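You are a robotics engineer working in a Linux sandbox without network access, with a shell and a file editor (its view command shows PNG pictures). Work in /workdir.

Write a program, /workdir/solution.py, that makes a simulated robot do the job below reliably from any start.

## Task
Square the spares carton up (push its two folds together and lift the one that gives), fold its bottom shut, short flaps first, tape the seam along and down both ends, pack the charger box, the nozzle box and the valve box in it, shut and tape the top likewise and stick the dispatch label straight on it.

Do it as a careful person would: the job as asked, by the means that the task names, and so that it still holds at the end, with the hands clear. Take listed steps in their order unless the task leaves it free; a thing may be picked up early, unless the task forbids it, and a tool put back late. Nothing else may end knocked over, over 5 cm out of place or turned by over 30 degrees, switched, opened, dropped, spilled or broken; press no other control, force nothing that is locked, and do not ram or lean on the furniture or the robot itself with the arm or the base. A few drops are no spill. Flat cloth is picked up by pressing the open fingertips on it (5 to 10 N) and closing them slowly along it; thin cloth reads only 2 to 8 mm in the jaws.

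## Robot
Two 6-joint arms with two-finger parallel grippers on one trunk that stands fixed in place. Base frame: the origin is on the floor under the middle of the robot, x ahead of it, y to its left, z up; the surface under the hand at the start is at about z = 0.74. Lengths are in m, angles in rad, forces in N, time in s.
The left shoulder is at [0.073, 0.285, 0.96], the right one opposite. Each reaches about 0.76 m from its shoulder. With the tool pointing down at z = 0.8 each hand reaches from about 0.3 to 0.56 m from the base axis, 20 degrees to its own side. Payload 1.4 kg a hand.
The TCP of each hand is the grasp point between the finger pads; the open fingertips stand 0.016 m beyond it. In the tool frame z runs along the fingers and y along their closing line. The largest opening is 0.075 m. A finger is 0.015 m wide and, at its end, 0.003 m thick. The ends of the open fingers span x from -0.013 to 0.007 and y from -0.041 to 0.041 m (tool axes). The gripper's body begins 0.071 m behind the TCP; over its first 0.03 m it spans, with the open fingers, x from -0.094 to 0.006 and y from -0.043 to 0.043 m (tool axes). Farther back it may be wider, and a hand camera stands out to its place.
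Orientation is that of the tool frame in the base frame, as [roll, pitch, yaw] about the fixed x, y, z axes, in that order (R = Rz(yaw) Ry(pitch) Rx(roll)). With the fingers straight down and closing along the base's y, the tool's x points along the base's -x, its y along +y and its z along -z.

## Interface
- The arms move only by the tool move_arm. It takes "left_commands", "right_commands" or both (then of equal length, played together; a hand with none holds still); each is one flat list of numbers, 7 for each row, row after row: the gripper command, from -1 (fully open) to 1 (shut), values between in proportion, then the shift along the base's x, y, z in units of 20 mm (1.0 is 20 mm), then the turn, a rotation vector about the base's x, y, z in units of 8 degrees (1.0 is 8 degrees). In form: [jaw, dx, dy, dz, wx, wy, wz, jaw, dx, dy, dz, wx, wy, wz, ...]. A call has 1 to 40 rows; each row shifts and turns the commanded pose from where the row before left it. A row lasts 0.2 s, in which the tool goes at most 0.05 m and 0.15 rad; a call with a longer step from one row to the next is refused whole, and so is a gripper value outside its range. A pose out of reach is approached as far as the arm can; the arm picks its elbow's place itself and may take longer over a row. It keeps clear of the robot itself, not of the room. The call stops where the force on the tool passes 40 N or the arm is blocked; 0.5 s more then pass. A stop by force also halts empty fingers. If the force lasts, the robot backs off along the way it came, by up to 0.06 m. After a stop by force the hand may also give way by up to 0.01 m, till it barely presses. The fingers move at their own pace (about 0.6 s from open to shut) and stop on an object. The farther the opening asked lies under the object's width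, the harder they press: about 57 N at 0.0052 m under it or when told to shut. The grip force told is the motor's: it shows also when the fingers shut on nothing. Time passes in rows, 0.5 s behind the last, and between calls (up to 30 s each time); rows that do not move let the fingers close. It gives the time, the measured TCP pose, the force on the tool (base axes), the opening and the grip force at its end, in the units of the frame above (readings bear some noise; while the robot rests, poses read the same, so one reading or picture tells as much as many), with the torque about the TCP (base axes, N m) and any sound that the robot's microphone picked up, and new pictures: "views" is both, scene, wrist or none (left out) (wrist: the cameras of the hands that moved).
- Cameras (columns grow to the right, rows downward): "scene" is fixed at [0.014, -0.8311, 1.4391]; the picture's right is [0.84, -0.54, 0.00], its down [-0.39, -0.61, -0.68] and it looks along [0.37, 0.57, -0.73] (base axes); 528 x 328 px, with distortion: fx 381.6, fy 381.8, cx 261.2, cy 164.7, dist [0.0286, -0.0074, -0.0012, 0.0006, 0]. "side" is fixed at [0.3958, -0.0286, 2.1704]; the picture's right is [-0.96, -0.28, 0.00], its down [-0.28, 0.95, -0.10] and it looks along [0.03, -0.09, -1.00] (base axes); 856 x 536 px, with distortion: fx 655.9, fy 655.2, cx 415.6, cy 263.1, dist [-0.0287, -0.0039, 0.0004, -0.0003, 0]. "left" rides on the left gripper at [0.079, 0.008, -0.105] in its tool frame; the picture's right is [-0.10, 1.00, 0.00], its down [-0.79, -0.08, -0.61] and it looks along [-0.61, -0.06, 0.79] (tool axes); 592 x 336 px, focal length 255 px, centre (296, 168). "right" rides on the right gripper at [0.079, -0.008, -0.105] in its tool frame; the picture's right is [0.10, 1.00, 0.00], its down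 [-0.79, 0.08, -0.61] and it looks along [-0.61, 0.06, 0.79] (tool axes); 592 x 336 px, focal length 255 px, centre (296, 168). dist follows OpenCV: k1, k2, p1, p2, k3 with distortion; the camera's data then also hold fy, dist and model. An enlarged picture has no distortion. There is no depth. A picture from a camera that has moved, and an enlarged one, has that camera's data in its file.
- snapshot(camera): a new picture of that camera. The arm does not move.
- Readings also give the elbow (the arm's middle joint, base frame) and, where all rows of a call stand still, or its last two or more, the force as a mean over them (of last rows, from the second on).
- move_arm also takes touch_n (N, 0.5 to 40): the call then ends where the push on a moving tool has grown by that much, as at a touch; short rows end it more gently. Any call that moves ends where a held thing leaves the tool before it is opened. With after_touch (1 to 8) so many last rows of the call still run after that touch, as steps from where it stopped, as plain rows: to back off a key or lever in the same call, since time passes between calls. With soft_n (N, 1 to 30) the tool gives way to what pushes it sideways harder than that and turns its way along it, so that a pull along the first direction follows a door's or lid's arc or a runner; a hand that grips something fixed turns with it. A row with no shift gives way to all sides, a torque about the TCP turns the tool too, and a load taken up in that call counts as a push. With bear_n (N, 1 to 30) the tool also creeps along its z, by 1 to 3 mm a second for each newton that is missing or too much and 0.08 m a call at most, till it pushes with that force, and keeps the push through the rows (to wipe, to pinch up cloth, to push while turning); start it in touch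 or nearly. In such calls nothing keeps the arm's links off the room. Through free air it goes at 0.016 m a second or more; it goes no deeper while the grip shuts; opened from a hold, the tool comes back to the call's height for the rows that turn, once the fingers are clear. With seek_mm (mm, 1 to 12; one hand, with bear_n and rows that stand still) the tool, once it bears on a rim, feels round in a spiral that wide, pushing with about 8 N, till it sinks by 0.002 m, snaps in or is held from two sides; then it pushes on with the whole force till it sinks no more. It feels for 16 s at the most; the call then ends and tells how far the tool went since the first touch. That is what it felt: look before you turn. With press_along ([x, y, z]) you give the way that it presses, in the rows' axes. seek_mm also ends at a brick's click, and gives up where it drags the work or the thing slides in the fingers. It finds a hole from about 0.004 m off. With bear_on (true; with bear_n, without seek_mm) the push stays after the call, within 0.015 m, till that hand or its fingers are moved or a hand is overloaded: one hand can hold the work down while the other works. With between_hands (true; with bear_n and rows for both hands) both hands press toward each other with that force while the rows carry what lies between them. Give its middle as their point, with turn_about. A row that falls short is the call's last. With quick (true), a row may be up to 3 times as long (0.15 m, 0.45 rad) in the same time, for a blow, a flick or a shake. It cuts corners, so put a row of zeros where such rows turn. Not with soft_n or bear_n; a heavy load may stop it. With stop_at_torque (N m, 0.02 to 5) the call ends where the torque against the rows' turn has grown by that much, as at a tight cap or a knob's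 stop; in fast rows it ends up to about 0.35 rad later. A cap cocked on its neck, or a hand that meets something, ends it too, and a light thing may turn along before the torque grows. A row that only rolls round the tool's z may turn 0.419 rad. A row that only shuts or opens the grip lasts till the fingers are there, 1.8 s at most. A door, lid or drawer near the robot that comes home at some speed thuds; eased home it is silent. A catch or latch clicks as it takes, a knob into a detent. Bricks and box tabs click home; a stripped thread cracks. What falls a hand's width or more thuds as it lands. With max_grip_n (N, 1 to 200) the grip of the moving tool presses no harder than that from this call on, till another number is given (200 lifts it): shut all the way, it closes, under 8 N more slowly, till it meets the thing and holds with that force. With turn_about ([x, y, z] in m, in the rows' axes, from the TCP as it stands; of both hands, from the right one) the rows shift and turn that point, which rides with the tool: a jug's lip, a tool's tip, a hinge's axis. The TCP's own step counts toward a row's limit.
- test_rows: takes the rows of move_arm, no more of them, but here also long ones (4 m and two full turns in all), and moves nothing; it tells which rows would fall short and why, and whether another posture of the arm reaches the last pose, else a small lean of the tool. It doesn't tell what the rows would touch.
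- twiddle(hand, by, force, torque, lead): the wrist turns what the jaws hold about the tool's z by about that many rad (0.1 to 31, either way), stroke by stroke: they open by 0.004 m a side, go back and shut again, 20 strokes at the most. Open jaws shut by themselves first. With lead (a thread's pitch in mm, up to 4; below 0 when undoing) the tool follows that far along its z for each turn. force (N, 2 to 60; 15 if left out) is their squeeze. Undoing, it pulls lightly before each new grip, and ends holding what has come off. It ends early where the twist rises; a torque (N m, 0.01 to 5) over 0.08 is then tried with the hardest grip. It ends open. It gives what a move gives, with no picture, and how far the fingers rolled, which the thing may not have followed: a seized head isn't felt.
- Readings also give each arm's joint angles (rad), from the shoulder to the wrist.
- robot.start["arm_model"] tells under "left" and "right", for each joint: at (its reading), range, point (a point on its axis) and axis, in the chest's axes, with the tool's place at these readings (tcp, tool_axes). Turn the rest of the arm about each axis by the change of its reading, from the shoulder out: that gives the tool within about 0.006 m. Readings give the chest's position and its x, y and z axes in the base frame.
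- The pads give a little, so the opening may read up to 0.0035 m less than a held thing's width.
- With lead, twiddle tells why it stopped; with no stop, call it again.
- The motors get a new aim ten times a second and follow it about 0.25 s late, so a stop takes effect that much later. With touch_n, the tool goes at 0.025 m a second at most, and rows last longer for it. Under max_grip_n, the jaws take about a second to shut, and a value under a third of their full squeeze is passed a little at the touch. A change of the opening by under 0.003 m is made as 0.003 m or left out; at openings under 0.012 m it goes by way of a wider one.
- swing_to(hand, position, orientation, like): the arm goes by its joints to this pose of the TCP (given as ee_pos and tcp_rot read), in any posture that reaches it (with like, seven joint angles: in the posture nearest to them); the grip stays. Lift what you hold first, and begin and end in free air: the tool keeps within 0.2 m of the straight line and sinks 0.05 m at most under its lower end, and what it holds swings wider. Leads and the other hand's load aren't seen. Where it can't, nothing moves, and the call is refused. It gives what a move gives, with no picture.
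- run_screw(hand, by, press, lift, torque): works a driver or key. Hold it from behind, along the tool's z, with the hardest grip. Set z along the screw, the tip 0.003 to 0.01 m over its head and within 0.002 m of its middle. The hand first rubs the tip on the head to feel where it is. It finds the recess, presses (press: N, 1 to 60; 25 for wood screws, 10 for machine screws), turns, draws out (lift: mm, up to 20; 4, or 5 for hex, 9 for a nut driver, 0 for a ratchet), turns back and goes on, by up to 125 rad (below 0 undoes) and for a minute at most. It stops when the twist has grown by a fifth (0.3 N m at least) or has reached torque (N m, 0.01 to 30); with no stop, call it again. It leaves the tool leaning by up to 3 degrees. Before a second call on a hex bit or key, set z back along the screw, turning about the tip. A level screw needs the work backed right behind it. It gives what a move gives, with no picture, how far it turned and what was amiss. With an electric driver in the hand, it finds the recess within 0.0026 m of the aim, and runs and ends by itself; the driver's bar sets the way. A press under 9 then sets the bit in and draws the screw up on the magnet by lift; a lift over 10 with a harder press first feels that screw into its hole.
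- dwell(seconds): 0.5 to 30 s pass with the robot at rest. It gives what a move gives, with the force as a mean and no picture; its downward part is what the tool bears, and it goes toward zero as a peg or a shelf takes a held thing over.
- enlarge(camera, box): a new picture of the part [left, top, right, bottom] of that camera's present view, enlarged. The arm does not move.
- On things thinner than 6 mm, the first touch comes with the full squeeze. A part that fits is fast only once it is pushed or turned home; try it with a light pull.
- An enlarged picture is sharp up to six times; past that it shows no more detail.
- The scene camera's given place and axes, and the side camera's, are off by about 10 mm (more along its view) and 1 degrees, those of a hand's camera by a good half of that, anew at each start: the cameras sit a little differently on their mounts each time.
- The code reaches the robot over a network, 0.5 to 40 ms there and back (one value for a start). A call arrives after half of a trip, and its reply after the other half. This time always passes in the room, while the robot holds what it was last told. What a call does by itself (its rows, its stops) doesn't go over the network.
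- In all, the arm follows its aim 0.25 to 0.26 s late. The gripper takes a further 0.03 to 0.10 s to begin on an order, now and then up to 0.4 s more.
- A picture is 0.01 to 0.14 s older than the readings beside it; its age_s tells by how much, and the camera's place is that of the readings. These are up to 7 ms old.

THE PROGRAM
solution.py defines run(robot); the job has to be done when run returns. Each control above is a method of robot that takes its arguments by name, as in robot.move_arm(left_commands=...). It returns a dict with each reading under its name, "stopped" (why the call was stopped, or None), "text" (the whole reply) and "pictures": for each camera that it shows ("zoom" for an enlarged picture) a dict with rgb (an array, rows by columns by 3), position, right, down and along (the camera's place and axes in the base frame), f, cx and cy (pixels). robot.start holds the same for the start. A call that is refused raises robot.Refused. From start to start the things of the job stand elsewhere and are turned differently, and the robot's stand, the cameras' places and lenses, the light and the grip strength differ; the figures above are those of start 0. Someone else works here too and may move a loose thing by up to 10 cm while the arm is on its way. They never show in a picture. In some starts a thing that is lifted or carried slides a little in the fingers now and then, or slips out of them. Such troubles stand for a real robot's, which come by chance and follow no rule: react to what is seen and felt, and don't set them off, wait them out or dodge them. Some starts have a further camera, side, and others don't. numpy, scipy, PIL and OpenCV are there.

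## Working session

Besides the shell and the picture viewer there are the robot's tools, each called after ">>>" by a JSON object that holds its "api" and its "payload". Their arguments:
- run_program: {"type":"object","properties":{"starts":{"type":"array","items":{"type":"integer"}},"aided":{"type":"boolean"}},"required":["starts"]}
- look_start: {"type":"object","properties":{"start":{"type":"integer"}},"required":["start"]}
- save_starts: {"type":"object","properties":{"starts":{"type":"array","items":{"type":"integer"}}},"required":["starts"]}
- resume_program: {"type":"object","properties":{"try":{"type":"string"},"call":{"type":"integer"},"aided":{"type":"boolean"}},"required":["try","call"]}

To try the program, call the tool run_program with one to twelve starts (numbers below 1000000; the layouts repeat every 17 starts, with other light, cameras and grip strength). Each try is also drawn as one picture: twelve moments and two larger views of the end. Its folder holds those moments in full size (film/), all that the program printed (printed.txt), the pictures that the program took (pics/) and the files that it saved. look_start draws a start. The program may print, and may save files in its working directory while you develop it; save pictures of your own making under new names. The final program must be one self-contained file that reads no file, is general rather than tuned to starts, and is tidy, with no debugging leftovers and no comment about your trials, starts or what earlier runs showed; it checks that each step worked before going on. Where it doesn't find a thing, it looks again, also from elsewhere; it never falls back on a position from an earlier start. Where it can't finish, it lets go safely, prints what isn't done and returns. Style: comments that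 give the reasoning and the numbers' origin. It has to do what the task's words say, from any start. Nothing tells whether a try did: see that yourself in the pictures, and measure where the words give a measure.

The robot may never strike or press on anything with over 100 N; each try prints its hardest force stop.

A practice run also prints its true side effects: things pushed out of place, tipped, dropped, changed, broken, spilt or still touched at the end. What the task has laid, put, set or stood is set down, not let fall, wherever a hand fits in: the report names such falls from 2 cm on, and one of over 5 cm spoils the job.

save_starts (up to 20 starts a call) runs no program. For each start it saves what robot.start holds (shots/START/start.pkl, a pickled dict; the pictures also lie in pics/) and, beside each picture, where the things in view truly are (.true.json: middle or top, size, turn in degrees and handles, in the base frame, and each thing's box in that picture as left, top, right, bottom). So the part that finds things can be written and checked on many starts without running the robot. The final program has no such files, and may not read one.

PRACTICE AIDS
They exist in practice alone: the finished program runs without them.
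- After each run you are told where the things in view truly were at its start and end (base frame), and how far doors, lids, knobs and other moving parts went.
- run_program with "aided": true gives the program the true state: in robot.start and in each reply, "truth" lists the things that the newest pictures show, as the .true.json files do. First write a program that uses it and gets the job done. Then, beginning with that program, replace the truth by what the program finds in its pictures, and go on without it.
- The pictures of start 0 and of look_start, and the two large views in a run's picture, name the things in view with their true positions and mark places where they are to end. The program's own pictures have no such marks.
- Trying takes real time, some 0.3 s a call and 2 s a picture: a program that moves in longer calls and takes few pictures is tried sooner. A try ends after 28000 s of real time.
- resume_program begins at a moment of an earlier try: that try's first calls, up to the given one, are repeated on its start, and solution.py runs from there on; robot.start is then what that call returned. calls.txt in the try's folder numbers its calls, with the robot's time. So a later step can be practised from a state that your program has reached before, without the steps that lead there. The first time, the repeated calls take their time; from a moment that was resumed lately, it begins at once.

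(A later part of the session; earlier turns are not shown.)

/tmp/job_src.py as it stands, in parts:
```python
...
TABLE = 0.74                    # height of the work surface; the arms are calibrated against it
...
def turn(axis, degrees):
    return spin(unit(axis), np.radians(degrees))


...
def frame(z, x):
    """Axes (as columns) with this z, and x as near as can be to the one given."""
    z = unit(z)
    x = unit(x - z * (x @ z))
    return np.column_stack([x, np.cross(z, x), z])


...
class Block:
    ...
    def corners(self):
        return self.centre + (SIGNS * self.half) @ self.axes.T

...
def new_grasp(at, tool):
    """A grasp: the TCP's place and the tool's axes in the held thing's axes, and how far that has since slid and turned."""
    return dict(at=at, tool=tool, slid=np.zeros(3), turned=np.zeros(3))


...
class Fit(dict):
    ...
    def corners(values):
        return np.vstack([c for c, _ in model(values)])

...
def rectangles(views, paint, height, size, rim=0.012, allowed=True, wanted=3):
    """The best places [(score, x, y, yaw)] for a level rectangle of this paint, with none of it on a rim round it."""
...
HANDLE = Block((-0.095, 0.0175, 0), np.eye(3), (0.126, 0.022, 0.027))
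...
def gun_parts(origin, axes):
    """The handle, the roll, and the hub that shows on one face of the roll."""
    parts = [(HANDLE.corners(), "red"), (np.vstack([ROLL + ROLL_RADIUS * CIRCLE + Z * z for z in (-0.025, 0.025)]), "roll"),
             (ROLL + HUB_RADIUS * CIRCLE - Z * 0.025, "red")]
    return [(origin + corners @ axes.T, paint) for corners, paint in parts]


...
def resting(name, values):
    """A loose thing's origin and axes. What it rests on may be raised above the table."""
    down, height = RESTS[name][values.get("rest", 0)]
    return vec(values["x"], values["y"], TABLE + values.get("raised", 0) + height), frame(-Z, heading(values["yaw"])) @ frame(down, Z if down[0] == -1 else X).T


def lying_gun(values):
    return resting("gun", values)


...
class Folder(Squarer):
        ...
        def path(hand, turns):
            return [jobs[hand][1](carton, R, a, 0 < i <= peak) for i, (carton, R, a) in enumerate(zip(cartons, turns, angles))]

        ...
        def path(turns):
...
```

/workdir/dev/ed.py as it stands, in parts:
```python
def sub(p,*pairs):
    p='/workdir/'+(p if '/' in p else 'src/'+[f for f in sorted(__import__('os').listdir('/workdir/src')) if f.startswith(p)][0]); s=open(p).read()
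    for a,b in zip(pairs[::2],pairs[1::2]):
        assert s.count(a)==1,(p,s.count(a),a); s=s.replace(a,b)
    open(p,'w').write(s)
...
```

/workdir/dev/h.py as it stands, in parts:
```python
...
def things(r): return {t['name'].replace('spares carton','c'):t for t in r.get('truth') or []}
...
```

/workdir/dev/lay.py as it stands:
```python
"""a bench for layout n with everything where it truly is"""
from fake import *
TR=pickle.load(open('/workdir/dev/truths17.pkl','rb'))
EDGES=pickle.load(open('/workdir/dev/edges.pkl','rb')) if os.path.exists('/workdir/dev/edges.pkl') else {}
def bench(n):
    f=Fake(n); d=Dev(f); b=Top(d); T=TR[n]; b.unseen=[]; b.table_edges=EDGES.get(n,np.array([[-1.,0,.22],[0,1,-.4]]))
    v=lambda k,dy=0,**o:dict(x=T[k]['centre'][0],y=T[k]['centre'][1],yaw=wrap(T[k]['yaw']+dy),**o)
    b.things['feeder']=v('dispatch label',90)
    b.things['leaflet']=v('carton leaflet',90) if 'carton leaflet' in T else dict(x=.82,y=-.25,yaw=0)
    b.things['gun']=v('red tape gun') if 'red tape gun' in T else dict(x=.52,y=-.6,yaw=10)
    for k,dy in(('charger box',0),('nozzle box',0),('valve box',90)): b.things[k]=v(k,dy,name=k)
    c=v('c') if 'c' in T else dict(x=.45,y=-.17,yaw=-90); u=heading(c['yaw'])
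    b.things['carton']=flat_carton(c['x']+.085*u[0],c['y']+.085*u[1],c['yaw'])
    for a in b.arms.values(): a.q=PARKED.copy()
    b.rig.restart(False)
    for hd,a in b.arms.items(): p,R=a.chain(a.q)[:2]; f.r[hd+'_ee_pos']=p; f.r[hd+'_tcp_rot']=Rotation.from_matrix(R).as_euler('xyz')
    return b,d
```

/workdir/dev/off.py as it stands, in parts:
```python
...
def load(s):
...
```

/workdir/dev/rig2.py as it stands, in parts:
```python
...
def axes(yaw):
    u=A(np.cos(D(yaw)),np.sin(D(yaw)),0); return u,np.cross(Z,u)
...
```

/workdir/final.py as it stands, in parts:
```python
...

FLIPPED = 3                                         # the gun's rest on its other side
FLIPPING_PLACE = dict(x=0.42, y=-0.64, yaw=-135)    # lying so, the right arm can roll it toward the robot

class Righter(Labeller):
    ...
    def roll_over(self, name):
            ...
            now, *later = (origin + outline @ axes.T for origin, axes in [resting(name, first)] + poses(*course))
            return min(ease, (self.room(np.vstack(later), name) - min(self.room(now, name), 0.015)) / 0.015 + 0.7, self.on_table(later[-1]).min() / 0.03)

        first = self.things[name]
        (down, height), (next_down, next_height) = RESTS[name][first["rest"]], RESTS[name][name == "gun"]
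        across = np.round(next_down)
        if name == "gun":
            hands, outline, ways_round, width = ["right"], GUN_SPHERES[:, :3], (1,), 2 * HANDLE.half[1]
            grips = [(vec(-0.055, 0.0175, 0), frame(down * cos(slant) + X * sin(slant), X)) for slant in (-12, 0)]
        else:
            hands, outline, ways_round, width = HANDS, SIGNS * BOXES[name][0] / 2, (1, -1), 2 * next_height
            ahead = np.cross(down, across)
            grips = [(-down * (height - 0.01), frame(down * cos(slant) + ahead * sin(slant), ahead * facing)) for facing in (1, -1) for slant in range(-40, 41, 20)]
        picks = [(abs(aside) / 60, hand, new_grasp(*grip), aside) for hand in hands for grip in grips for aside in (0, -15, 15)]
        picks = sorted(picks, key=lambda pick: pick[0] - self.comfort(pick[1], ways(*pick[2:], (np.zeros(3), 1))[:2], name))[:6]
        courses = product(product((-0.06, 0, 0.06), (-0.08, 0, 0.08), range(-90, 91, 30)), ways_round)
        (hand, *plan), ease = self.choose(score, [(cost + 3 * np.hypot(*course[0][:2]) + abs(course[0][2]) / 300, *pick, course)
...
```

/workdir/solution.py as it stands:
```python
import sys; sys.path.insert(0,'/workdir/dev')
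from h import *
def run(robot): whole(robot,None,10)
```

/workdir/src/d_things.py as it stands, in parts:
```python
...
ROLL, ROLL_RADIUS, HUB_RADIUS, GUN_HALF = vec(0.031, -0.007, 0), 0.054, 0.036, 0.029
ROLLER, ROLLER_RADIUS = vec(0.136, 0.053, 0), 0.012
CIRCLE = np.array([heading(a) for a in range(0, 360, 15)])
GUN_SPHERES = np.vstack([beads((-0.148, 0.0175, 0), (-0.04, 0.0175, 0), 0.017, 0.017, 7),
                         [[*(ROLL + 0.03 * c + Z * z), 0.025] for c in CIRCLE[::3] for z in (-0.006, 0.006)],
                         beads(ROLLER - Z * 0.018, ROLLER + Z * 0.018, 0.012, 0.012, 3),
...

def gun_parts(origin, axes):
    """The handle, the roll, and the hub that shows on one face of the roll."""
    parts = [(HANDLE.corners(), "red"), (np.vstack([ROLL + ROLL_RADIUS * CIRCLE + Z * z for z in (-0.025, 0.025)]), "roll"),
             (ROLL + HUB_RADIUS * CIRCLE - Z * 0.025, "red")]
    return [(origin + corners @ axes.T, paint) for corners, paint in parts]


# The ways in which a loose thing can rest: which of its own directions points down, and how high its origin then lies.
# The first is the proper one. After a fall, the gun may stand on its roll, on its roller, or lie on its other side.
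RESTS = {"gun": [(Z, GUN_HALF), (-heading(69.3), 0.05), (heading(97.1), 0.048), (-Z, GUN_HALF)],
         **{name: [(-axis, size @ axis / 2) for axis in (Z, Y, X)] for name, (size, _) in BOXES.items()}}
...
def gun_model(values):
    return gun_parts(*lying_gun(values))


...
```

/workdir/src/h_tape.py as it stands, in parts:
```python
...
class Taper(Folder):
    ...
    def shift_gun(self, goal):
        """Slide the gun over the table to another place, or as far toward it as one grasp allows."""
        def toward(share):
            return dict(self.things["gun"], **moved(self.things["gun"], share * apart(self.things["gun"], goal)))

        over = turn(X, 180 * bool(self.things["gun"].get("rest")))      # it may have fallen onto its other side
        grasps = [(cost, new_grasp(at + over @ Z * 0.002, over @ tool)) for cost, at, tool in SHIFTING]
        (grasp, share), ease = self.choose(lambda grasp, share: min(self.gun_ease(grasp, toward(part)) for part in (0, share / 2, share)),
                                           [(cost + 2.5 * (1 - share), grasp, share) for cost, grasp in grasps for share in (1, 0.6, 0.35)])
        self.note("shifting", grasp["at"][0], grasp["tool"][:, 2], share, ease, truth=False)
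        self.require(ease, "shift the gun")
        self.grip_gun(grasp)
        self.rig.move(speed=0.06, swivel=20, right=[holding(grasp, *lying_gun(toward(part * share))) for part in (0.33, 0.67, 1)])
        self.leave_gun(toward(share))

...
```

```bash
cd /workdir; grep -n "def whole" -B2 -A32 dev/h.py; cat dev/ed.py; ls runs/098_start18/*.pkl | grep state; sed -n 500,512p runs/098_start18/calls.txt | cut -c1-160; cat dev/R; cat dev/M; grep -n "rest" dev/*.py | grep -v "^dev/h.py" | cut -c1-160 | head -20
```

```text
169-    return q
170-Arm.posture=posture
171:def whole(robot,state=None,limit=4):
172-    """the whole job, with logs; gives up after so many recoveries"""
173-    if state: b,d=restore(robot,state+'.pkl')
174-    else: d=Dev(robot); b=Top(d)
175-    count=[0]; ts=Job.take_stock; sv=Bench.survey
176-    def take_stock(s):
177-        count[0]+=1
178-        if count[0]>limit: raise KeyboardInterrupt
179-        ts(s); d.log('RECOVERED'); dump(s)
180-    def survey(s): sv(s); d.log(compare(s,d.T),np.round(s.spot(),3),np.round(list(s.gains.values()),2)[:,::2].ravel())
181-    Job.take_stock=take_stock; Bench.survey=survey
182-    try:
183-        b.work(b.next_step); left=b.finish(); d.log('END',left,compare(b,d.T,'gun'))
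184-    except KeyboardInterrupt: d.log('GAVE UP')
185-    except Exception: d.log('CRASH',traceback.format_exc()[-900:])
186-    d.log('cpu %.0f'%time.process_time())
187-PEEK=[0]
188-def note_peek(b,tag):
189-    if INRUN and PEEK[0]:
190-        a=b.arms['left']; b.snap('left'); b.zooms(a.tip(),.06); b.rig.robot.log(tag,np.round(a.miss()*1e3),a.width)
191-Bench.note_peek=note_peek
192-def note_find(b,name,views,fits):
193-    if len({f.get('rest') for f in fits})<2: return
194-    d=b.rig.robot; best={}
195-    for f in sorted(fits,key=Fit.merit): best[f['rest']]=f
196-    t=d.T.get('red tape gun' if name=='gun' else name) or {}
197-    d.log('find',name,*['r%d %.3f,%.3f,%.0f (%.2f %d);'%(r,f['x'],f['y'],wrap(f['yaw']),f.support,f.count) for r,f in sorted(best.items())],'| truth',t.get('centre'),t.get('yaw'),t.get('tilt'))
198-    if INRUN:
199-        for v in views: v.maps={}
200-        pickle.dump((name,fits,views,d.T),open(f'find_{d.n}{name[0]}.pkl','wb'))
201-Bench.note_find=note_find
202-Bench.note_why=lambda b,*a,**k: b.rig.robot.log('   ',why(b,*a,**k))
def sub(p,*pairs):
    p='/workdir/'+(p if '/' in p else 'src/'+[f for f in sorted(__import__('os').listdir('/workdir/src')) if f.startswith(p)][0]); s=open(p).read()
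    for a,b in zip(pairs[::2],pairs[1::2]):
        assert s.count(a)==1,(p,s.count(a),a); s=s.replace(a,b)
    open(p,'w').write(s)
def cut(p,a,b,new):
    """replace from a up to b (or the end)"""
    p='/workdir/src/'+[f for f in sorted(__import__('os').listdir('/workdir/src')) if f.startswith(p)][0]; s=open(p).read()
    i=s.index(a); j=s.index(b,i+1) if b else len(s); open(p,'w').write(s[:i]+new+s[j:])
runs/098_start18/state_102.pkl
runs/098_start18/state_123.pkl
runs/098_start18/state_434.pkl
runs/098_start18/state_538.pkl
runs/098_start18/state_69.pkl
500 653.2 s snapshot
501 653.2 s enlarge
502 653.3 s enlarge
503 654.9 s move_arm
504 655.8 s move_arm
505 657.1 s move_arm
506 658.1 s move_arm
507 660.1 s dwell
508 660.9 s move_arm
509 662.2 s move_arm
510 663.7 s move_arm
511 664.5 s swing_to
512 669.5 s move_arm
#!/bin/bash
# R STATE 'python body' : writes a dev solution.py that restores STATE (or begins, with -)
if [ "$1" = - ]; then init='b,d=begin(robot)'; else init="b,d=restore(robot,'$1.pkl')"; fi
cat > /workdir/solution.py <<F
import sys; sys.path.insert(0,'/workdir/dev')
from h import *
def run(robot):
    try: $init
    except Trouble: return
    def body():
$(echo "$2" | sed 's/^/        /')
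    try: body()
    except Trouble: d.log('FAILED'); dump(b)
    except Exception: d.log(traceback.format_exc()[-900:])
F
#!/usr/bin/env python
"""M state 'body' [state 'body' ...]: dev solution that picks its test by the start number in the cwd"""
import sys,re
a=sys.argv[1:]; o="import sys,os; sys.path.insert(0,'/workdir/dev')\nfrom h import *\ndef run(robot):\n    here=os.getcwd()\n"
for st,body in zip(a[::2],a[1::2]):
    n=re.search(r'_start\d+',st)[0]
    o+=f"    if here.endswith('{n}'):\n        b,d=restore(robot,'{st}.pkl')\n        for a in b.arms.values(): a.unsure=True\n        def body():\n"+''.join('            '+l+'\n' for l in body.strip().split('\n'))
o+="    try: body()\n    except Trouble: d.log('FAILED'); dump(b)\n    except Exception: d.log(traceback.format_exc()[-900:])\n    pickle.dump(JLOG,open('joints.pkl','wb'))\n"
open('/workdir/solution.py','w').write(o)
dev/boxeval.py:9:        if name in BOXES and name in T and hasattr(views[0],'gains') and not old_.get('rest') and abs(T[name]['centre'][2]-TABLE-BOXES[name][0]
dev/dry.py:5:src=open('/workdir/solution.py').read(); n=int(re.search(r'start(\d+)',src).group(1)) if 'restore' in src else int(sys.argv[1])
dev/dry.py:9:if 'restore' in src: Rig.read=read
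dev/e1.py:65:sub('e','''    def choose(self, score, options):''','''    def choose(self, score, options, steady=False):''','''        for cost, *option in sorte
dev/e1.py:67:        for cost, *option in sorted([(cost + whim, *rest) for whim, (cost, *rest) in zip(whims, options)], key=lambda o: o[0]):''')
dev/e1.py:125:            (first, around), *rest = ways(*option)
dev/e1.py:127:                       for carton, path in [(first, [around.back(0.06), around])] + [(carton, [way.shifted(0, 0)]) for carton, way in rest])
dev/flaptest.py:5:    if old.get('lying',old.get('rests')=='lying'): continue
dev/flipshow.py:4:best=max([f for f in fits if f['rest']==3],key=Fit.merit); print(vstr(best)); t=T['red tape gun']; print({k:t[k] for k in t if k!='box'})
dev/fliptest.py:11:    name,fits,views,T=pickle.load(open(f,'rb')); best=max([f for f in fits if f['rest']==3],key=Fit.merit); o=[vstr(best)]
dev/fliptest.py:15:        g=dict(x=best['x']+.01,y=best['y']-.01,yaw=best['yaw']+4,rest=3)
dev/lay.py:15:    b.rig.restart(False)
dev/negeval.py:8:    if name=='carton' or old_.get('rest'): continue
dev/negeval.py:28:        if r.merit()>best.get(r['rest'],Fit()).merit(): best[r['rest']]=r
dev/negeval.py:29:    print(name[:3],max(fits,key=lambda f:f.merit()*(.9 if f['rest'] else 1))['rest'],*['r%d %.2f %d;'%(r,g.support,g.count) for r,g in sorted(
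dev/tipdry.py:14:    if ok: b.things[n]['rest']=int(n=='gun')
dev/tipdry.py:18:def push(b): po(b); b.things['gun']['rest']=0
dev/tipdry.py:23:    name=['gun','gun','charger box','gun','gun','valve box'][i%6]; rest=int(rng.choice([0,1,2,3,3] if name=='gun' else [1,2]))
dev/tipdry.py:25:        v=dict(name=name,x=rng.uniform(.3,.57),y=rng.uniform(-.65,-.4) if name=='gun' else rng.uniform(-.5,.25),yaw=rng.uniform(-180,180),rest=
dev/tipdry.py:31:            if b.things[name]['rest']: b.set_right(name)
```

```bash
cd /workdir; cat > /tmp/e.py <<'EOF'
import sys; sys.path.insert(0,'/workdir/dev')
from ed import *
sub('d','''ROLLER, ROLLER_RADIUS = vec(0.136, 0.053, 0), 0.012
''','''ROLLER, ROLLER_RADIUS = vec(0.136, 0.053, 0), 0.012
# A steel plate carries them; the gun properly lies on it.
PLATE = np.array([(x, y, 0.028) for x, y in ((-0.044, -0.021), (0.058, -0.022), (0.133, 0.05), (0.128, 0.06), (-0.044, 0.036))])
''','''def gun_parts(origin, axes):
    """The handle, the roll, and the hub that shows on one face of the roll."""
    parts = [(HANDLE.corners(), "red"), (np.vstack([ROLL + ROLL_RADIUS * CIRCLE + Z * z for z in (-0.025, 0.025)]), "roll"),
             (ROLL + HUB_RADIUS * CIRCLE - Z * 0.025, "red")]
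    return [(origin + corners @ axes.T, paint) for corners, paint in parts]
''','''def gun_parts(origin, axes, plate_up=False):
    """The handle, the roll, and the hub that shows on its face. Where the plate hides much of them, the outline against the table helps out."""
    roll, hub = np.vstack([ROLL + ROLL_RADIUS * CIRCLE + Z * z for z in (-0.025, 0.025)]), ROLL + HUB_RADIUS * CIRCLE
    parts = [(HANDLE.corners(), "red"), (roll, "roll"), (hub - Z * 0.025, "red")]
    if plate_up:
        parts = [(np.minimum(HANDLE.corners(), vec(PLATE[0, 0] - 0.006, 1, 1)), "red"), (hub[hub[:, 1] < PLATE[0, 1]] + Z * 0.025, "red"),
                 (HANDLE.corners(), "thing"), (roll, "thing"), (PLATE, "thing")]
    return [(origin + corners @ axes.T, paint) for corners, paint in parts]
''','''The first is the proper one. After a fall, the gun may stand on its roll, on its roller, or lie on its other side.
''','''The first is the proper one. After a fall, the gun may stand on its roll, on its roller, or lie flipped, with its plate up.
FLIPPED = 3
''','''    return gun_parts(*lying_gun(values))''','''    return gun_parts(*lying_gun(values), values.get("rest") == FLIPPED)''')
sub('k','''FLIPPED = 3                                         # the gun's rest on its other side
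''','','''grips = [(vec(-0.055, 0.0175, 0), frame(down * cos(slant) + X * sin(slant), X)) for slant in (-12, 0)]''',
'''grips = [(vec(along, 0.0175, 0), frame(down * cos(slant) + X * sin(slant), X)) for along, slant in ((-0.068, -12), (-0.062, 0))]''')
sub('h','''        over = turn(X, 180 * bool(self.things["gun"].get("rest")))      # it may have fallen onto its other side
        grasps = [(cost, new_grasp(at + over @ Z * 0.002, over @ tool)) for cost, at, tool in SHIFTING]
''','''        flipped = self.things["gun"].get("rest") == FLIPPED     # then the fingers have to pass 18 mm behind the plate
        over = turn(X, 180 * flipped)
        grasps = [(cost, new_grasp(at + over @ Z * 0.002, over @ tool)) for cost, at, tool in SHIFTING
                  if not flipped or at[0] - PLATE[0, 2] * tool[0, 2] / tool[2, 2] < PLATE[0, 0] - 0.018]
''')
EOF
python /tmp/e.py; grep -n "PLATE" src/*.py | grep -v d_things | cut -c1-150; grep -h "find gun" runs/*/log.txt | grep -v "0.522, -0.582" | sed 's/.*| truth//' | sort | uniq -c; grep -l -E "push over|roll over" runs/*/log.txt; cat dev/tipdry.py
```

```text
src/h_tape.py:84:                  if not flipped or at[0] - PLATE[0, 2] * tool[0, 2] / tool[2, 2] < PLATE[0, 0] - 0.018]
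      1  [0.472, -0.575, 0.789] 45.0 90
      1  [0.529, -0.637, 0.769] 13.0 0
      1  [0.55, -0.558, 0.789] 68.0 90
      1  [0.626, -0.593, 0.769] 35.0 0
runs/092_start14/log.txt
runs/092_start2/log.txt
runs/092_start4/log.txt
runs/098_start18/log.txt
from lay import *
import h
def read(r,reply):
    for a in r.arms.values():
        if a.aim is not None: a.q=a.aim; a.width=max(a.jaw,0.003)
Bench.refit=lambda *a,**k:True; Bench.snap=lambda *a:None; Bench.zooms=lambda *a:[]; Bench.seek=lambda b,n:b.fallen.discard(n); Bench.note_why=lambda *a:0
READ=Rig.read; rng=np.random.default_rng(int(sys.argv[1])); g=Rig.grip
def grip(r,*a):
    g(r,*a); f=sys._getframe(1); return f.f_locals.get('width',.021)
Rig.grip=grip
ro=Top.roll_over
def roll_over(b,n):
    ok=ro(b,n)
    if ok: b.things[n]['rest']=int(n=='gun')
    return ok
Top.roll_over=roll_over
po=Top.push_gun_over
def push(b): po(b); b.things['gun']['rest']=0
Top.push_gun_over=push
for i in range(int(sys.argv[2])):
    Rig.read=READ; b,d=bench(14); Rig.read=read; b.gun_home=b.things['gun']
    b.things['carton']=dict(flat_carton(.39,-.2,-63),lying=False,shear=89,**dict.fromkeys(FLAPS,60.))
    name=['gun','gun','charger box','gun','gun','valve box'][i%6]; rest=int(rng.choice([0,1,2,3,3] if name=='gun' else [1,2]))
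    while 1:
        v=dict(name=name,x=rng.uniform(.3,.57),y=rng.uniform(-.65,-.4) if name=='gun' else rng.uniform(-.5,.25),yaw=rng.uniform(-180,180),rest=rest)
        if np.hypot(v["x"]-.39,v["y"]+.2)>.14 and b.room(np.vstack([k.corners() for k in obstacle(name,v)]),name)>.02: break
    b.things[name]=v; L=[]; d.log=lambda *a:L.append(' '.join(str(x) for x in a if not isinstance(x,(list,np.ndarray)) and str(x) not in'|'))
    t=time.time(); print(name[:3],vstr(v)[:-9],end=': ')
    try:
        for k in range(6):
            if b.things[name]['rest']: b.set_right(name)
        if name=='gun': b.ready_gun(); L.append('ease %.2f'%b.gun_ease(TAPING,b.things['gun']))
    except Trouble: pass
    print('; '.join(l for l in L if not l.startswith(('shift gun','bent'))).replace('roll over','ro').replace('shifting','sh'),'%.0fs'%(time.time()-t))
```

```bash
cd /workdir/dev; sed -e 's/for i in range(int(sys.argv\[2\])):/for i,yaw in enumerate([168,-170,-130,-90,-45,0,45,90,130]):/' -e "s/    name=\['gun'.*/    name='gun'; rest=3/" -e 's/x=rng.uniform(.3,.57),y=.*yaw=rng.uniform(-180,180)/x=rng.uniform(.48,.55),y=rng.uniform(-.62,-.54),yaw=yaw/' tipdry.py > flipdry.py; time timeout 400 python flipdry.py 1 2>&1 | cut -c1-250
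```

```text
gun x 0.516 y -0.544 yaw 168 rest 3: Traceback (most recent call last):
  File "/workdir/dev/flipdry.py", line 31, in <module>
    if b.things[name]['rest']: b.set_right(name)
                               ~~~~~~~~~~~^^^^^^
  File "/tmp/job_src.py", line 2882, in set_right
    self.shift_gun(FLIPPING_PLACE)
    ~~~~~~~~~~~~~~^^^^^^^^^^^^^^^^
  File "/tmp/job_src.py", line 2126, in shift_gun
    self.grip_gun(grasp)
    ~~~~~~~~~~~~~^^^^^^^
  File "/tmp/job_src.py", line 2094, in grip_gun
    self.glance("gun", "right")
    ~~~~~~~~~~~^^^^^^^^^^^^^^^^
  File "/tmp/job_src.py", line 1346, in glance
    stray = after.strays[hands[0]]
            ^^^^^^^^^^^^
AttributeError: 'dict' object has no attribute 'strays'
real	0m2.478s
user	0m2.374s
sys	0m0.089s
```

```bash
cd /workdir/dev; sed -i 's/^Bench.refit=lambda/Bench.glance=lambda *a:np.zeros(3); Bench.refit=lambda/' flipdry.py; time timeout 400 python flipdry.py 1 2>&1 | cut -c1-330
```

```text
gun x 0.516 y -0.544 yaw 168 rest 3: ro gun 3 right -4.045; sh -0.08 1 0.433; ro gun 3 right 0.086; push over 1.0; ease 1.00 5s
gun x 0.490 y -0.544 yaw -170 rest 3: ro gun 3 right -0.132; push over 1.0; sh -0.06 1 1.0; ease 1.00 4s
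gun x 0.502 y -0.586 yaw -130 rest 3: ro gun 3 right 0.086; push over 1.0; ease 1.00 3s
gun x 0.538 y -0.587 yaw -90 rest 3: ro gun 3 right -0.482; sh -0.08 1 0.82; ro gun 3 right 0.086; push over 1.0; ease 1.00 5s
gun x 0.518 y -0.618 yaw -45 rest 3: ro gun 3 right -5.335; sh -0.08 1 0.82; ro gun 3 right 0.086; push over 1.0; ease 1.00 5s
gun x 0.533 y -0.577 rest 3: ro gun 3 right -4.253; sh -0.08 1 0.82; ro gun 3 right 0.086; push over 1.0; ease 1.00 5s
gun x 0.503 y -0.557 yaw 45 rest 3: ro gun 3 right -4.929; sh -0.08 0.6 1.0; ro gun 3 right -4.333; sh -0.08 1 0.82; ro gun 3 right 0.086; push over 1.0; ease 1.00 8s
gun x 0.501 y -0.584 yaw 90 rest 3: ro gun 3 right -1.606; sh -0.08 1 0.433; ro gun 3 right 0.086; push over 1.0; ease 1.00 6s
gun x 0.489 y -0.588 yaw 130 rest 3: ro gun 3 right -3.872; sh -0.08 1 0.433; ro gun 3 right 0.086; push over 1.0; ease 1.00 5s
real	0m45.942s
user	0m45.654s
sys	0m0.134s
```

```bash
cd /workdir; dev/R 098_start18/state_538 'for a in b.arms.values(): a.unsure=True
n=[0]
def nxt():
    n[0]+=1
    return b.next_step() if b.taped==0 and n[0]<8 else None
b.work(nxt); d.log("END",b.taped)'; cat solution.py
```

```text
import sys; sys.path.insert(0,'/workdir/dev')
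from h import *
def run(robot):
    try: b,d=restore(robot,'098_start18/state_538.pkl')
    except Trouble: return
    def body():
        for a in b.arms.values(): a.unsure=True
        n=[0]
        def nxt():
            n[0]+=1
            return b.next_step() if b.taped==0 and n[0]<8 else None
        b.work(nxt); d.log("END",b.taped)
    try: body()
    except Trouble: d.log('FAILED'); dump(b)
    except Exception: d.log(traceback.format_exc()[-900:])
```

>>> {"api": "resume_program", "payload": {"try": "098_start18", "call": 538, "aided": true}}

```text
start 18: the program ran to its end; ended at 1239 s after 293 calls; force stops 0; side effects: none; picture: runs/099_start18/film.png
truly, at the start (base frame, m): spares carton middle [0.383, -0.194, 0.742], turned -96.0 degrees; charger box middle [0.313, 0.063, 0.76], turned 89.0 degrees; spares carton inside top [0.339, -0.189, 0.828], turned -96.0 degrees; nozzle box middle [0.445, 0.061, 0.756], turned 128.0 degrees; valve box middle [0.363, 0.286, 0.758], turned 166.0 degrees; dispatch label middle [0.556, 0.089, 0.815], turned -90.0 degrees; spares carton left bottom flap middle [0.298, -0.149, 0.749], turned to 0.0 degrees (shut 90.0, open 0.0); spares carton front bottom flap middle [0.29, -0.184, 0.742], turned to 0.0 degrees (shut 90.0, open 0.0); spares carton left wall middle [0.387, -0.159, 0.749], turned to 2.0 degrees (shut 90.0, open 0.0); spares carton back bottom flap middle [0.272, -0.352, 0.752], turned to 0.0 degrees (shut 90.0, open 0.0); spares carton left top flap middle [0.477, -0.168, 0.749], turned to 0.0 degrees (shut 90.0, open 0.0); spares carton front top flap middle [0.477, -0.204, 0.742], turned to 0.0 degrees (shut 90.0, open 0.0); spares carton back wall middle [0.365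, -0.362, 0.752], turned to 178.0 degrees (shut 90.0, open 0.0); spares carton right bottom flap middle [0.272, -0.388, 0.745], turned to -0.0 degrees (shut 90.0, open 0.0); spares carton right wall middle [0.361, -0.398, 0.745], turned to 2.0 degrees (shut 90.0, open 0.0); spares carton back top flap middle [0.459, -0.372, 0.752], turned to 0.0 degrees (shut 90.0, open 0.0)
truly, at the end (base frame, m): spares carton middle [0.316, -0.212, 0.876], turned -64.0 degrees; charger box middle [0.313, 0.063, 0.76], turned 89.0 degrees; spares carton inside top [0.394, -0.175, 0.921], turned -64.0 degrees; nozzle box middle [0.445, 0.061, 0.756], turned 128.0 degrees; valve box middle [0.363, 0.286, 0.758], turned 166.0 degrees; dispatch label middle [0.556, 0.089, 0.815], turned -90.0 degrees; spares carton right bottom flap middle [0.431, -0.248, 0.922], turned to 91.8 degrees (shut 90.0, open 0.0); spares carton right wall middle [0.449, -0.287, 0.876], turned to 87.8 degrees (shut 90.0, open 0.0); spares carton front bottom flap middle [0.355, -0.193, 0.927], turned to 90.4 degrees (shut 90.0, open 0.0); spares carton back bottom flap middle [0.436, -0.161, 0.927], turned to 90.3 degrees (shut 90.0, open 0.0); spares carton left wall middle [0.343, -0.068, 0.876], turned to 87.8 degrees (shut 90.0, open 0.0); spares carton left bottom flap middle [0.36, -0.107, 0.919], turned to 95.7 degrees (shut 90.0, open 0.0); spares carton right top flap middle [0.448, -0.286, 0.787], turned to 1.2 degrees (shut 90.0, open 0.0); red tape gun middle [0.415, -0.502, 0.769], turned 138.0 degrees; spares carton back wall middle [0.475, -0.143, 0.876], turned to 92.2 degrees (shut 90.0, open 0.0); spares carton front top flap middle [0.318, -0.211, 0.783], turned to 2.8 degrees (shut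 90.0, open 0.0)
truly, parts that move: spares carton left bottom flap turns from 90 (shut) to 0 (open) degrees: 0 at the start, 0 to 160.2 on the way, 95.7 at the end; spares carton front bottom flap turns from 90 (shut) to 0 (open) degrees: 0 at the start, -8.1 to 90.4 on the way, 90.4 at the end; spares carton left wall turns from 90 (shut) to 0 (open) degrees: 2 at the start, 2 to 135 on the way, 87.8 at the end; spares carton back bottom flap turns from 90 (shut) to 0 (open) degrees: 0 at the start, -26.6 to 90.3 on the way, 90.3 at the end; spares carton left top flap turns from 90 (shut) to 0 (open) degrees: 0 at the start, 0 to 0 on the way, 0 at the end; spares carton front top flap turns from 90 (shut) to 0 (open) degrees: 0 at the start, -1 to 4.3 on the way, 2.8 at the end; spares carton back wall turns from 90 (shut) to 0 (open) degrees: 178 at the start, 45 to 178 on the way, 92.2 at the end; spares carton right bottom flap turns from 90 (shut) to 0 (open) degrees: -0 at the start, -0.2 to 154.1 on the way, 91.8 at the end
set_right: the gun was not found
take_stock: the gun was not found
```

```bash
cd /workdir; grep -v "  \. " runs/099_start18/log.txt | cut -c1-250 | head -70
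```

```text
[545 720s] refresh gun x 0.516 y -0.580 yaw 169 rest 3 (0.57 202) | gun -6,2,1(0.57 202)
[545 720s] roll over gun 3 right [-15, ((0, 0, 60), 1)] -4.535 |  |
[545 720s]     J3 0.20 reach -0.039 self 55 | J3 0.20 reach -0.046 table 36 | J4 0.17 reach -0.033 table 46 | J6 0.85 table 49 | J6 0.79 table 35 | J6 0.55 carto -22
[545 720s] shifting -0.08 [-0.5    0.15  -0.853] 1 0.288 |  |
[549 731s] glance gun x 0.515 y -0.579 yaw 167 rest 3 (0.55 161) | gun -6,3,-1(0.55 161)
[566 756s] find gun r0 0.533,-0.455,59 (0.32 56); r1 0.439,-0.615,-130 (0.11 43); r2 0.541,-0.472,63 (0.23 43); r3 0.428,-0.622,-124 (0.56 286); | truth [0.433, -0.618, 0.767] -124.0 176
[571 769s] refresh gun x 0.427 y -0.621 yaw -123 rest 3 (0.56 197) | gun -5,-3,1(0.56 197)
[571 769s] DONE set_right gun 0 |  |
[576 774s] refresh gun x 0.427 y -0.620 yaw -124 rest 3 (0.60 173) | gun -5,-2,0(0.60 173)
[576 774s] roll over gun 3 right [0, ((0, 0, 0), 1)] 0.086 |  |
[576 774s]     J4 0.27 reach 0.020 self 53 | J4 0.46 table 50 | J4 0.46 table 50 | J6 0.57 table 49 | J6 0.54 table 35 | J4 0.13 table 1
[579 781s] glance gun x 0.425 y -0.620 yaw -125 rest 3 (0.53 121) | gun -8,-1,-1(0.53 121)
[594 812s] find gun r0 0.332,0.100,-126 (0.12 1); r1 0.430,0.267,54 (0.00 0); r2 0.428,0.265,54 (0.00 0); r3 0.511,0.202,178 (0.09 2); | truth [0.371, -0.576, 0.802] 172.0 90
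[626 858s] find gun r0 0.505,0.099,-179 (0.03 8); r1 0.505,0.131,-180 (0.01 4); r2 0.503,0.130,179 (0.02 6); r3 0.493,0.085,-171 (0.05 19); | truth [0.371, -0.576, 0.802] 172.0 90
[626 858s] trouble: the gun was not found ['attempt:2971', 'set_right:2886', 'refresh:1383', 'seek:1399']
[639 917s] see_carton carton left end 94 right end 95 near 54 far 54 x 0.394 y -0.176 yaw -65 shear 88 (0.81 382) | sh 88 b 96,92,54,53 t 0,1.2,1.2,- wall(0.318,-0.211,0.876) yaw -64 tilt 90
[645 925s] refresh charger box x 0.308 y 0.063 yaw -91 (0.95 182) | cha -5,0,0(0.95 182)
[645 925s] refresh nozzle box x 0.439 y 0.062 yaw -52 (0.79 132) | noz -6,1,0(0.79 132)
[645 925s] refresh valve box x 0.357 y 0.288 yaw -104 (0.86 61) | val -5,1,-0(0.86 61)
[656 943s] find gun r0 0.370,-0.574,172 (0.17 71); r1 0.365,-0.573,175 (0.30 122); r2 0.363,-0.571,176 (0.26 109); r3 0.389,-0.552,176 (0.11 60); | truth [0.37, -0.576, 0.803] 172.0 90
[687 987s] find gun r0 0.381,-0.587,168 (0.17 154); r1 0.378,-0.578,171 (0.34 300); r2 0.375,-0.574,171 (0.30 278); r3 0.378,-0.564,173 (0.17 210); | truth [0.395, -0.58, 0.789] 171.0 90
[687 987s] trouble: the gun was not found ['attempt:2971', 'take_stock:2942', 'refresh:1383', 'seek:1399']
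[698 1041s] find gun r0 0.391,-0.589,166 (0.13 58); r1 0.389,-0.581,171 (0.47 194); r2 0.386,-0.578,171 (0.32 138); r3 0.385,-0.569,174 (0.17 95); | truth [0.396, -0.58, 0.789] 171.0 90
[698 1041s] push over [ 0.15  -0.087 -0.985] 1.0 |  |
[710 1079s] find gun r0 0.406,-0.496,140 (0.70 318); r1 0.414,-0.483,146 (0.19 79); r2 0.562,-0.609,-44 (0.20 71); r3 0.551,-0.620,-41 (0.40 199); | truth [0.413, -0.498, 0.769] 139.0 0
[710 1079s] DONE set_right gun 0 |  |
[716 1094s] refresh gun x 0.404 y -0.496 yaw 140 (0.75 204) | gun -8,1,1(0.75 204)
[716 1094s] plan hold 8/29 0.763 |  |
[720 1100s] glance carton left end 94 right end 95 near 54 far 53 x 0.394 y -0.176 yaw -65 shear 88 (0.85 259) | sh 88 b 96,92,54,53 t 0,-,1.2,1.5 wall(0.318,-0.211,0.876) yaw -64 tilt 90
[734 1107s] glance carton left end 94 right end 95 near 90 far 90 x 0.394 y -0.176 yaw -64 shear 87 (0.69 199) | sh 88 b 96,92,90,90 t 0,-,1.2,1.6 wall(0.318,-0.211,0.876) yaw -64 tilt 90
[738 1114s] glance gun x 0.404 y -0.495 yaw 140 (0.74 186) | gun -9,2,1(0.74 186)
[746 1121s] held slid [ 1. -0. -3.] turned [-0. -0. -1.] (0.44 132) | vs truth [-8.  6.  3.]
[750 1127s] held slid [ 2. -1. -2.] turned [-0. -1. -2.] (0.36 84) | vs truth [ -2.   4. -10.]
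[751 1130s] top [-0.    -0.    -0.006] |  | l miss[-4  7 -8] felt[ 0  0 -7] r miss[-2  0 -6] felt[ 0  0 -7]
[757 1136s] held slid [ 2. -0. -2.] turned [-1.  0. -2.] (0.44 109) | vs truth [-3.  5. -9.]
[762 1141s]    ['heard: rip']
[764 1143s]    ['heard: rip']
[766 1145s]    ['heard: rip']
[771 1151s]    ['heard: rip']
[772 1152s]    ['heard: rip']
[775 1155s]    ['heard: rip']
[776 1155s] up | sh 88 b 96,92,90,90 t 0,-,1.2,1.6 wall(0.318,-0.211,0.876) yaw -64 tilt 90 | l miss[-4  7 -9] felt[ 0  0 -9] r miss[ 0 -8  0] felt[ 2  2 -9]
[776 1155s] anchor (-0.095, 0.062) -33.0 0.568 |  | l miss[-4  7 -9] felt[ 0  0 -9] r miss[ 0 -8  0] felt[ 2  2 -9]
[781 1169s] anchored [-0.002 -0.001 -0.003] | sh 88 b 96,92,90,90 t 0,-,1.3,1.4 wall(0.318,-0.211,0.876) yaw -64 tilt 90 | l miss[-2 -1 -3] felt[ 0  0 -7] r miss[ 0 -8  0] felt[ 1  2 -8]
[784 1173s]    ['heard: rip, rip']
[785 1175s]    ['heard: rip']
[786 1177s]    ['heard: rip']
[787 1179s]    ['heard: rip']
[788 1180s]    ['heard: rip']
[789 1182s]    ['heard: rip']
[791 1184s]    ['heard: rip']
[796 1190s]    ['heard: rip']
[798 1192s]    ['heard: rip']
[802 1197s]    ['heard: snap']
[805 1200s] taped | sh 88 b 96,92,90,90 t 0,-,-,-0 wall(0.316,-0.212,0.876) yaw -64 tilt 90 |
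[811 1215s] held slid [ 5.  0. -2.] turned [-0. -2. -2.] (0.54 159) | vs truth [-9.  4.  1.]
[823 1231s] refresh gun x 0.406 y -0.500 yaw 139 (0.75 211) | gun -8,1,1(0.75 211)
[831 1238s] is_taped carton left end 94 right end 95 near 90 far 90 x 0.392 y -0.177 yaw -64 shear 88 (0.79 604) | sh 88 b 96,92,90,90 t -,1.2,2.8,- wall(0.316,-0.212,0.876) yaw -64 tilt 90
[831 1238s] tape 8 7 7 7 7 6 6 6 6 6 6 6 6 6 7 6 7 6 6 7 7 7 7 5 5 5 7 6 6 |  |
[831 1238s] DONE seal 0 |  |
[831 1238s] END 1
```

View /workdir/runs/099_start18/film.png

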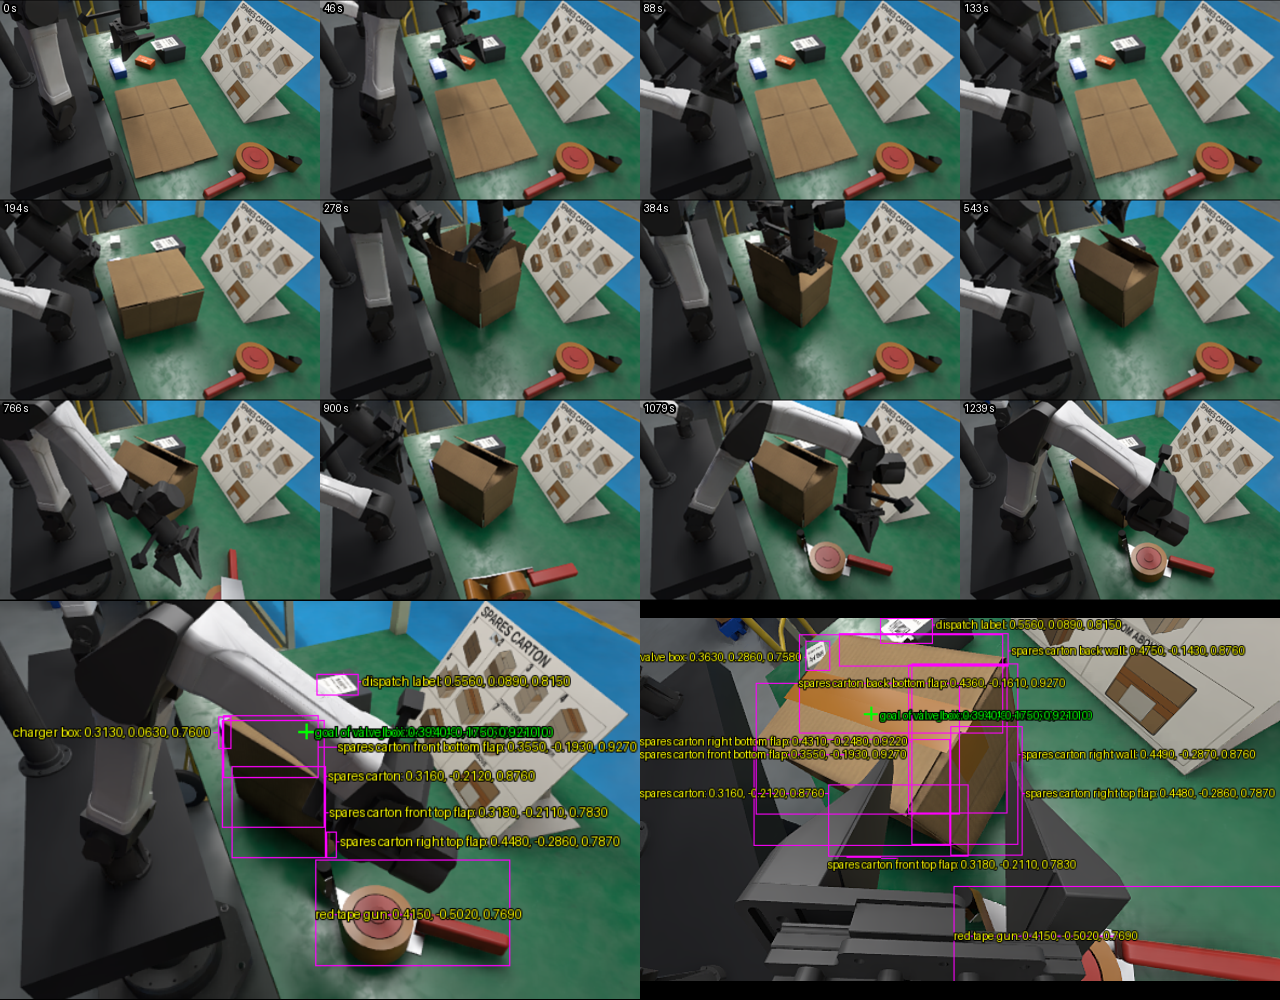

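```bash
cd /workdir; cat > dev/candtest.py <<'EOF'
import sys; sys.path.insert(0,'/workdir/dev')
from h import *
for f in sys.argv[1:]:
    name,fits,views,T=pickle.load(open(f,'rb')); t=T['red tape gun']; print(f[-22:],t['centre'],t['tilt'],t['handles'])
    for z in (0.038,0.06,0.09):
        print('   ',z,[tuple(np.round(c,2)) for c in rectangles(views,'red',TABLE+z,(0.126,0.028),wanted=4)])
for r in range(4):
    o,A=resting('gun',dict(x=0,y=0,yaw=0,rest=r)); print(r,o+A@HANDLE.centre-Z*TABLE,A[:,0])
EOF
python dev/candtest.py runs/099_start18/find_{594,626,656,698}g.pkl $(ls runs/092_start*/find_*g.pkl 2>/dev/null | head -3)
```

```text
_start18/find_594g.pkl [0.371, -0.576, 0.802] 90 [[0.463, -0.59, 0.82]]
    0.038 [(0.22, 0.61, 0.19, -180.0), (0.21, 0.37, 0.19, -126.0), (0.2, 0.33, -0.09, -156.0), (0.2, 0.31, -0.15, -66.0)]
    0.06 [(0.24, 0.63, 0.11, -90.0), (0.24, 0.19, -0.73, -174.0), (0.22, 0.59, 0.16, -180.0), (0.21, 0.36, 0.15, -126.0)]
    0.09 [(0.41, 0.45, -0.59, -12.0), (0.26, 0.42, -0.59, -12.0), (0.25, 0.48, -0.59, -6.0), (0.24, 0.46, -0.26, -156.0)]
_start18/find_626g.pkl [0.371, -0.576, 0.802] 90 [[0.463, -0.59, 0.82]]
    0.038 [(0.24, 0.59, 0.13, -180.0), (0.23, 0.59, 0.05, -174.0), (0.2, 0.36, -0.25, -54.0), (0.19, 0.71, -0.33, -96.0)]
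    0.06 [(0.31, 0.47, -0.59, -6.0), (0.22, 0.5, -0.6, -12.0), (0.2, 0.16, 0.33, -90.0), (0.2, 0.44, -0.59, -6.0)]
    0.09 [(0.59, 0.45, -0.59, -12.0), (0.39, 0.48, -0.59, -6.0), (0.37, 0.42, -0.59, -6.0), (0.24, 0.46, -0.26, -156.0)]
_start18/find_656g.pkl [0.37, -0.576, 0.803] 90 [[0.463, -0.59, 0.821]]
    0.038 [(0.23, 0.49, -0.57, -6.0), (0.22, 0.61, 0.19, -180.0), (0.21, 0.21, -0.77, -120.0), (0.21, 0.37, 0.19, -126.0)]
    0.06 [(0.4, 0.46, -0.59, -6.0), (0.36, 0.49, -0.59, -6.0), (0.25, 0.52, -0.59, -6.0), (0.24, 0.63, 0.11, -90.0)]
    0.09 [(0.76, 0.45, -0.59, -6.0), (0.52, 0.43, -0.59, -12.0), (0.52, 0.48, -0.59, -6.0), (0.3, 0.51, -0.6, -6.0)]
_start18/find_698g.pkl [0.396, -0.58, 0.789] 90 [[0.489, -0.595, 0.772]]
    0.038 [(0.42, 0.47, -0.59, -6.0), (0.31, 0.5, -0.6, -12.0), (0.23, 0.45, -0.59, -6.0), (0.22, 0.61, 0.19, -180.0)]
    0.06 [(0.27, 0.47, -0.59, -6.0), (0.24, 0.63, 0.11, -90.0), (0.23, 0.45, -0.59, -18.0), (0.22, 0.59, 0.16, -180.0)]
    0.09 [(0.23, 0.46, -0.26, -156.0), (0.22, 0.42, -0.27, -156.0), (0.22, 0.49, 0.07, -66.0), (0.21, 0.35, 0.11, -126.0)]
_start14/find_139g.pkl [0.472, -0.575, 0.789] 90 [[0.406, -0.641, 0.772]]
    0.038 [(0.7, 0.41, -0.63, -138.0), (0.61, 0.39, -0.65, -138.0), (0.45, 0.44, -0.62, -144.0), (0.36, 0.37, -0.67, -138.0)]
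    0.06 [(0.62, 0.41, -0.64, -138.0), (0.51, 0.43, -0.62, -138.0), (0.43, 0.39, -0.66, -132.0), (0.26, 0.45, -0.61, -162.0)]
    0.09 [(0.31, 0.4, -0.64, -132.0), (0.23, 0.42, -0.62, -132.0), (0.21, 0.16, 0.53, -90.0), (0.2, 0.8, -0.41, -96.0)]
_start14/find_157g.pkl [0.529, -0.637, 0.769] 0 [[0.442, -0.675, 0.769]]
    0.038 [(0.7, 0.45, -0.67, -168.0), (0.45, 0.42, -0.68, -168.0), (0.4, 0.47, -0.67, -168.0), (0.28, 0.5, -0.66, -168.0)]
    0.06 [(0.41, 0.45, -0.66, -174.0), (0.29, 0.42, -0.66, -174.0), (0.26, 0.53, -0.63, -144.0), (0.22, 0.55, -0.62, -108.0)]
    0.09 [(0.21, 0.16, 0.53, -90.0), (0.2, 0.8, -0.41, -96.0), (0.19, 0.48, -0.84, -150.0), (0.19, 0.14, -0.39, -96.0)]
_start14/find_225g.pkl [0.55, -0.558, 0.789] 90 [[0.514, -0.645, 0.772]]
    0.038 [(0.64, 0.52, -0.64, -120.0), (0.48, 0.5, -0.66, -120.0), (0.42, 0.54, -0.62, -132.0), (0.25, 0.49, -0.69, -126.0)]
    0.06 [(0.48, 0.51, -0.64, -120.0), (0.37, 0.53, -0.61, -126.0), (0.26, 0.49, -0.66, -120.0), (0.21, 0.13, -0.37, -90.0)]
    0.09 [(0.25, 0.51, -0.62, -126.0), (0.23, 0.42, -0.65, -144.0), (0.21, 0.14, -0.39, -90.0), (0.21, 0.16, 0.53, -90.0)]
0 [-0.095 -0.018  0.029] [1. 0. 0.]
1 [-0.095  0.     0.033] [0.935 0.    0.353]
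2 [-0.092  0.     0.019] [0.992 0.    0.124]
3 [-0.095  0.018  0.029] [1. 0. 0.]
```

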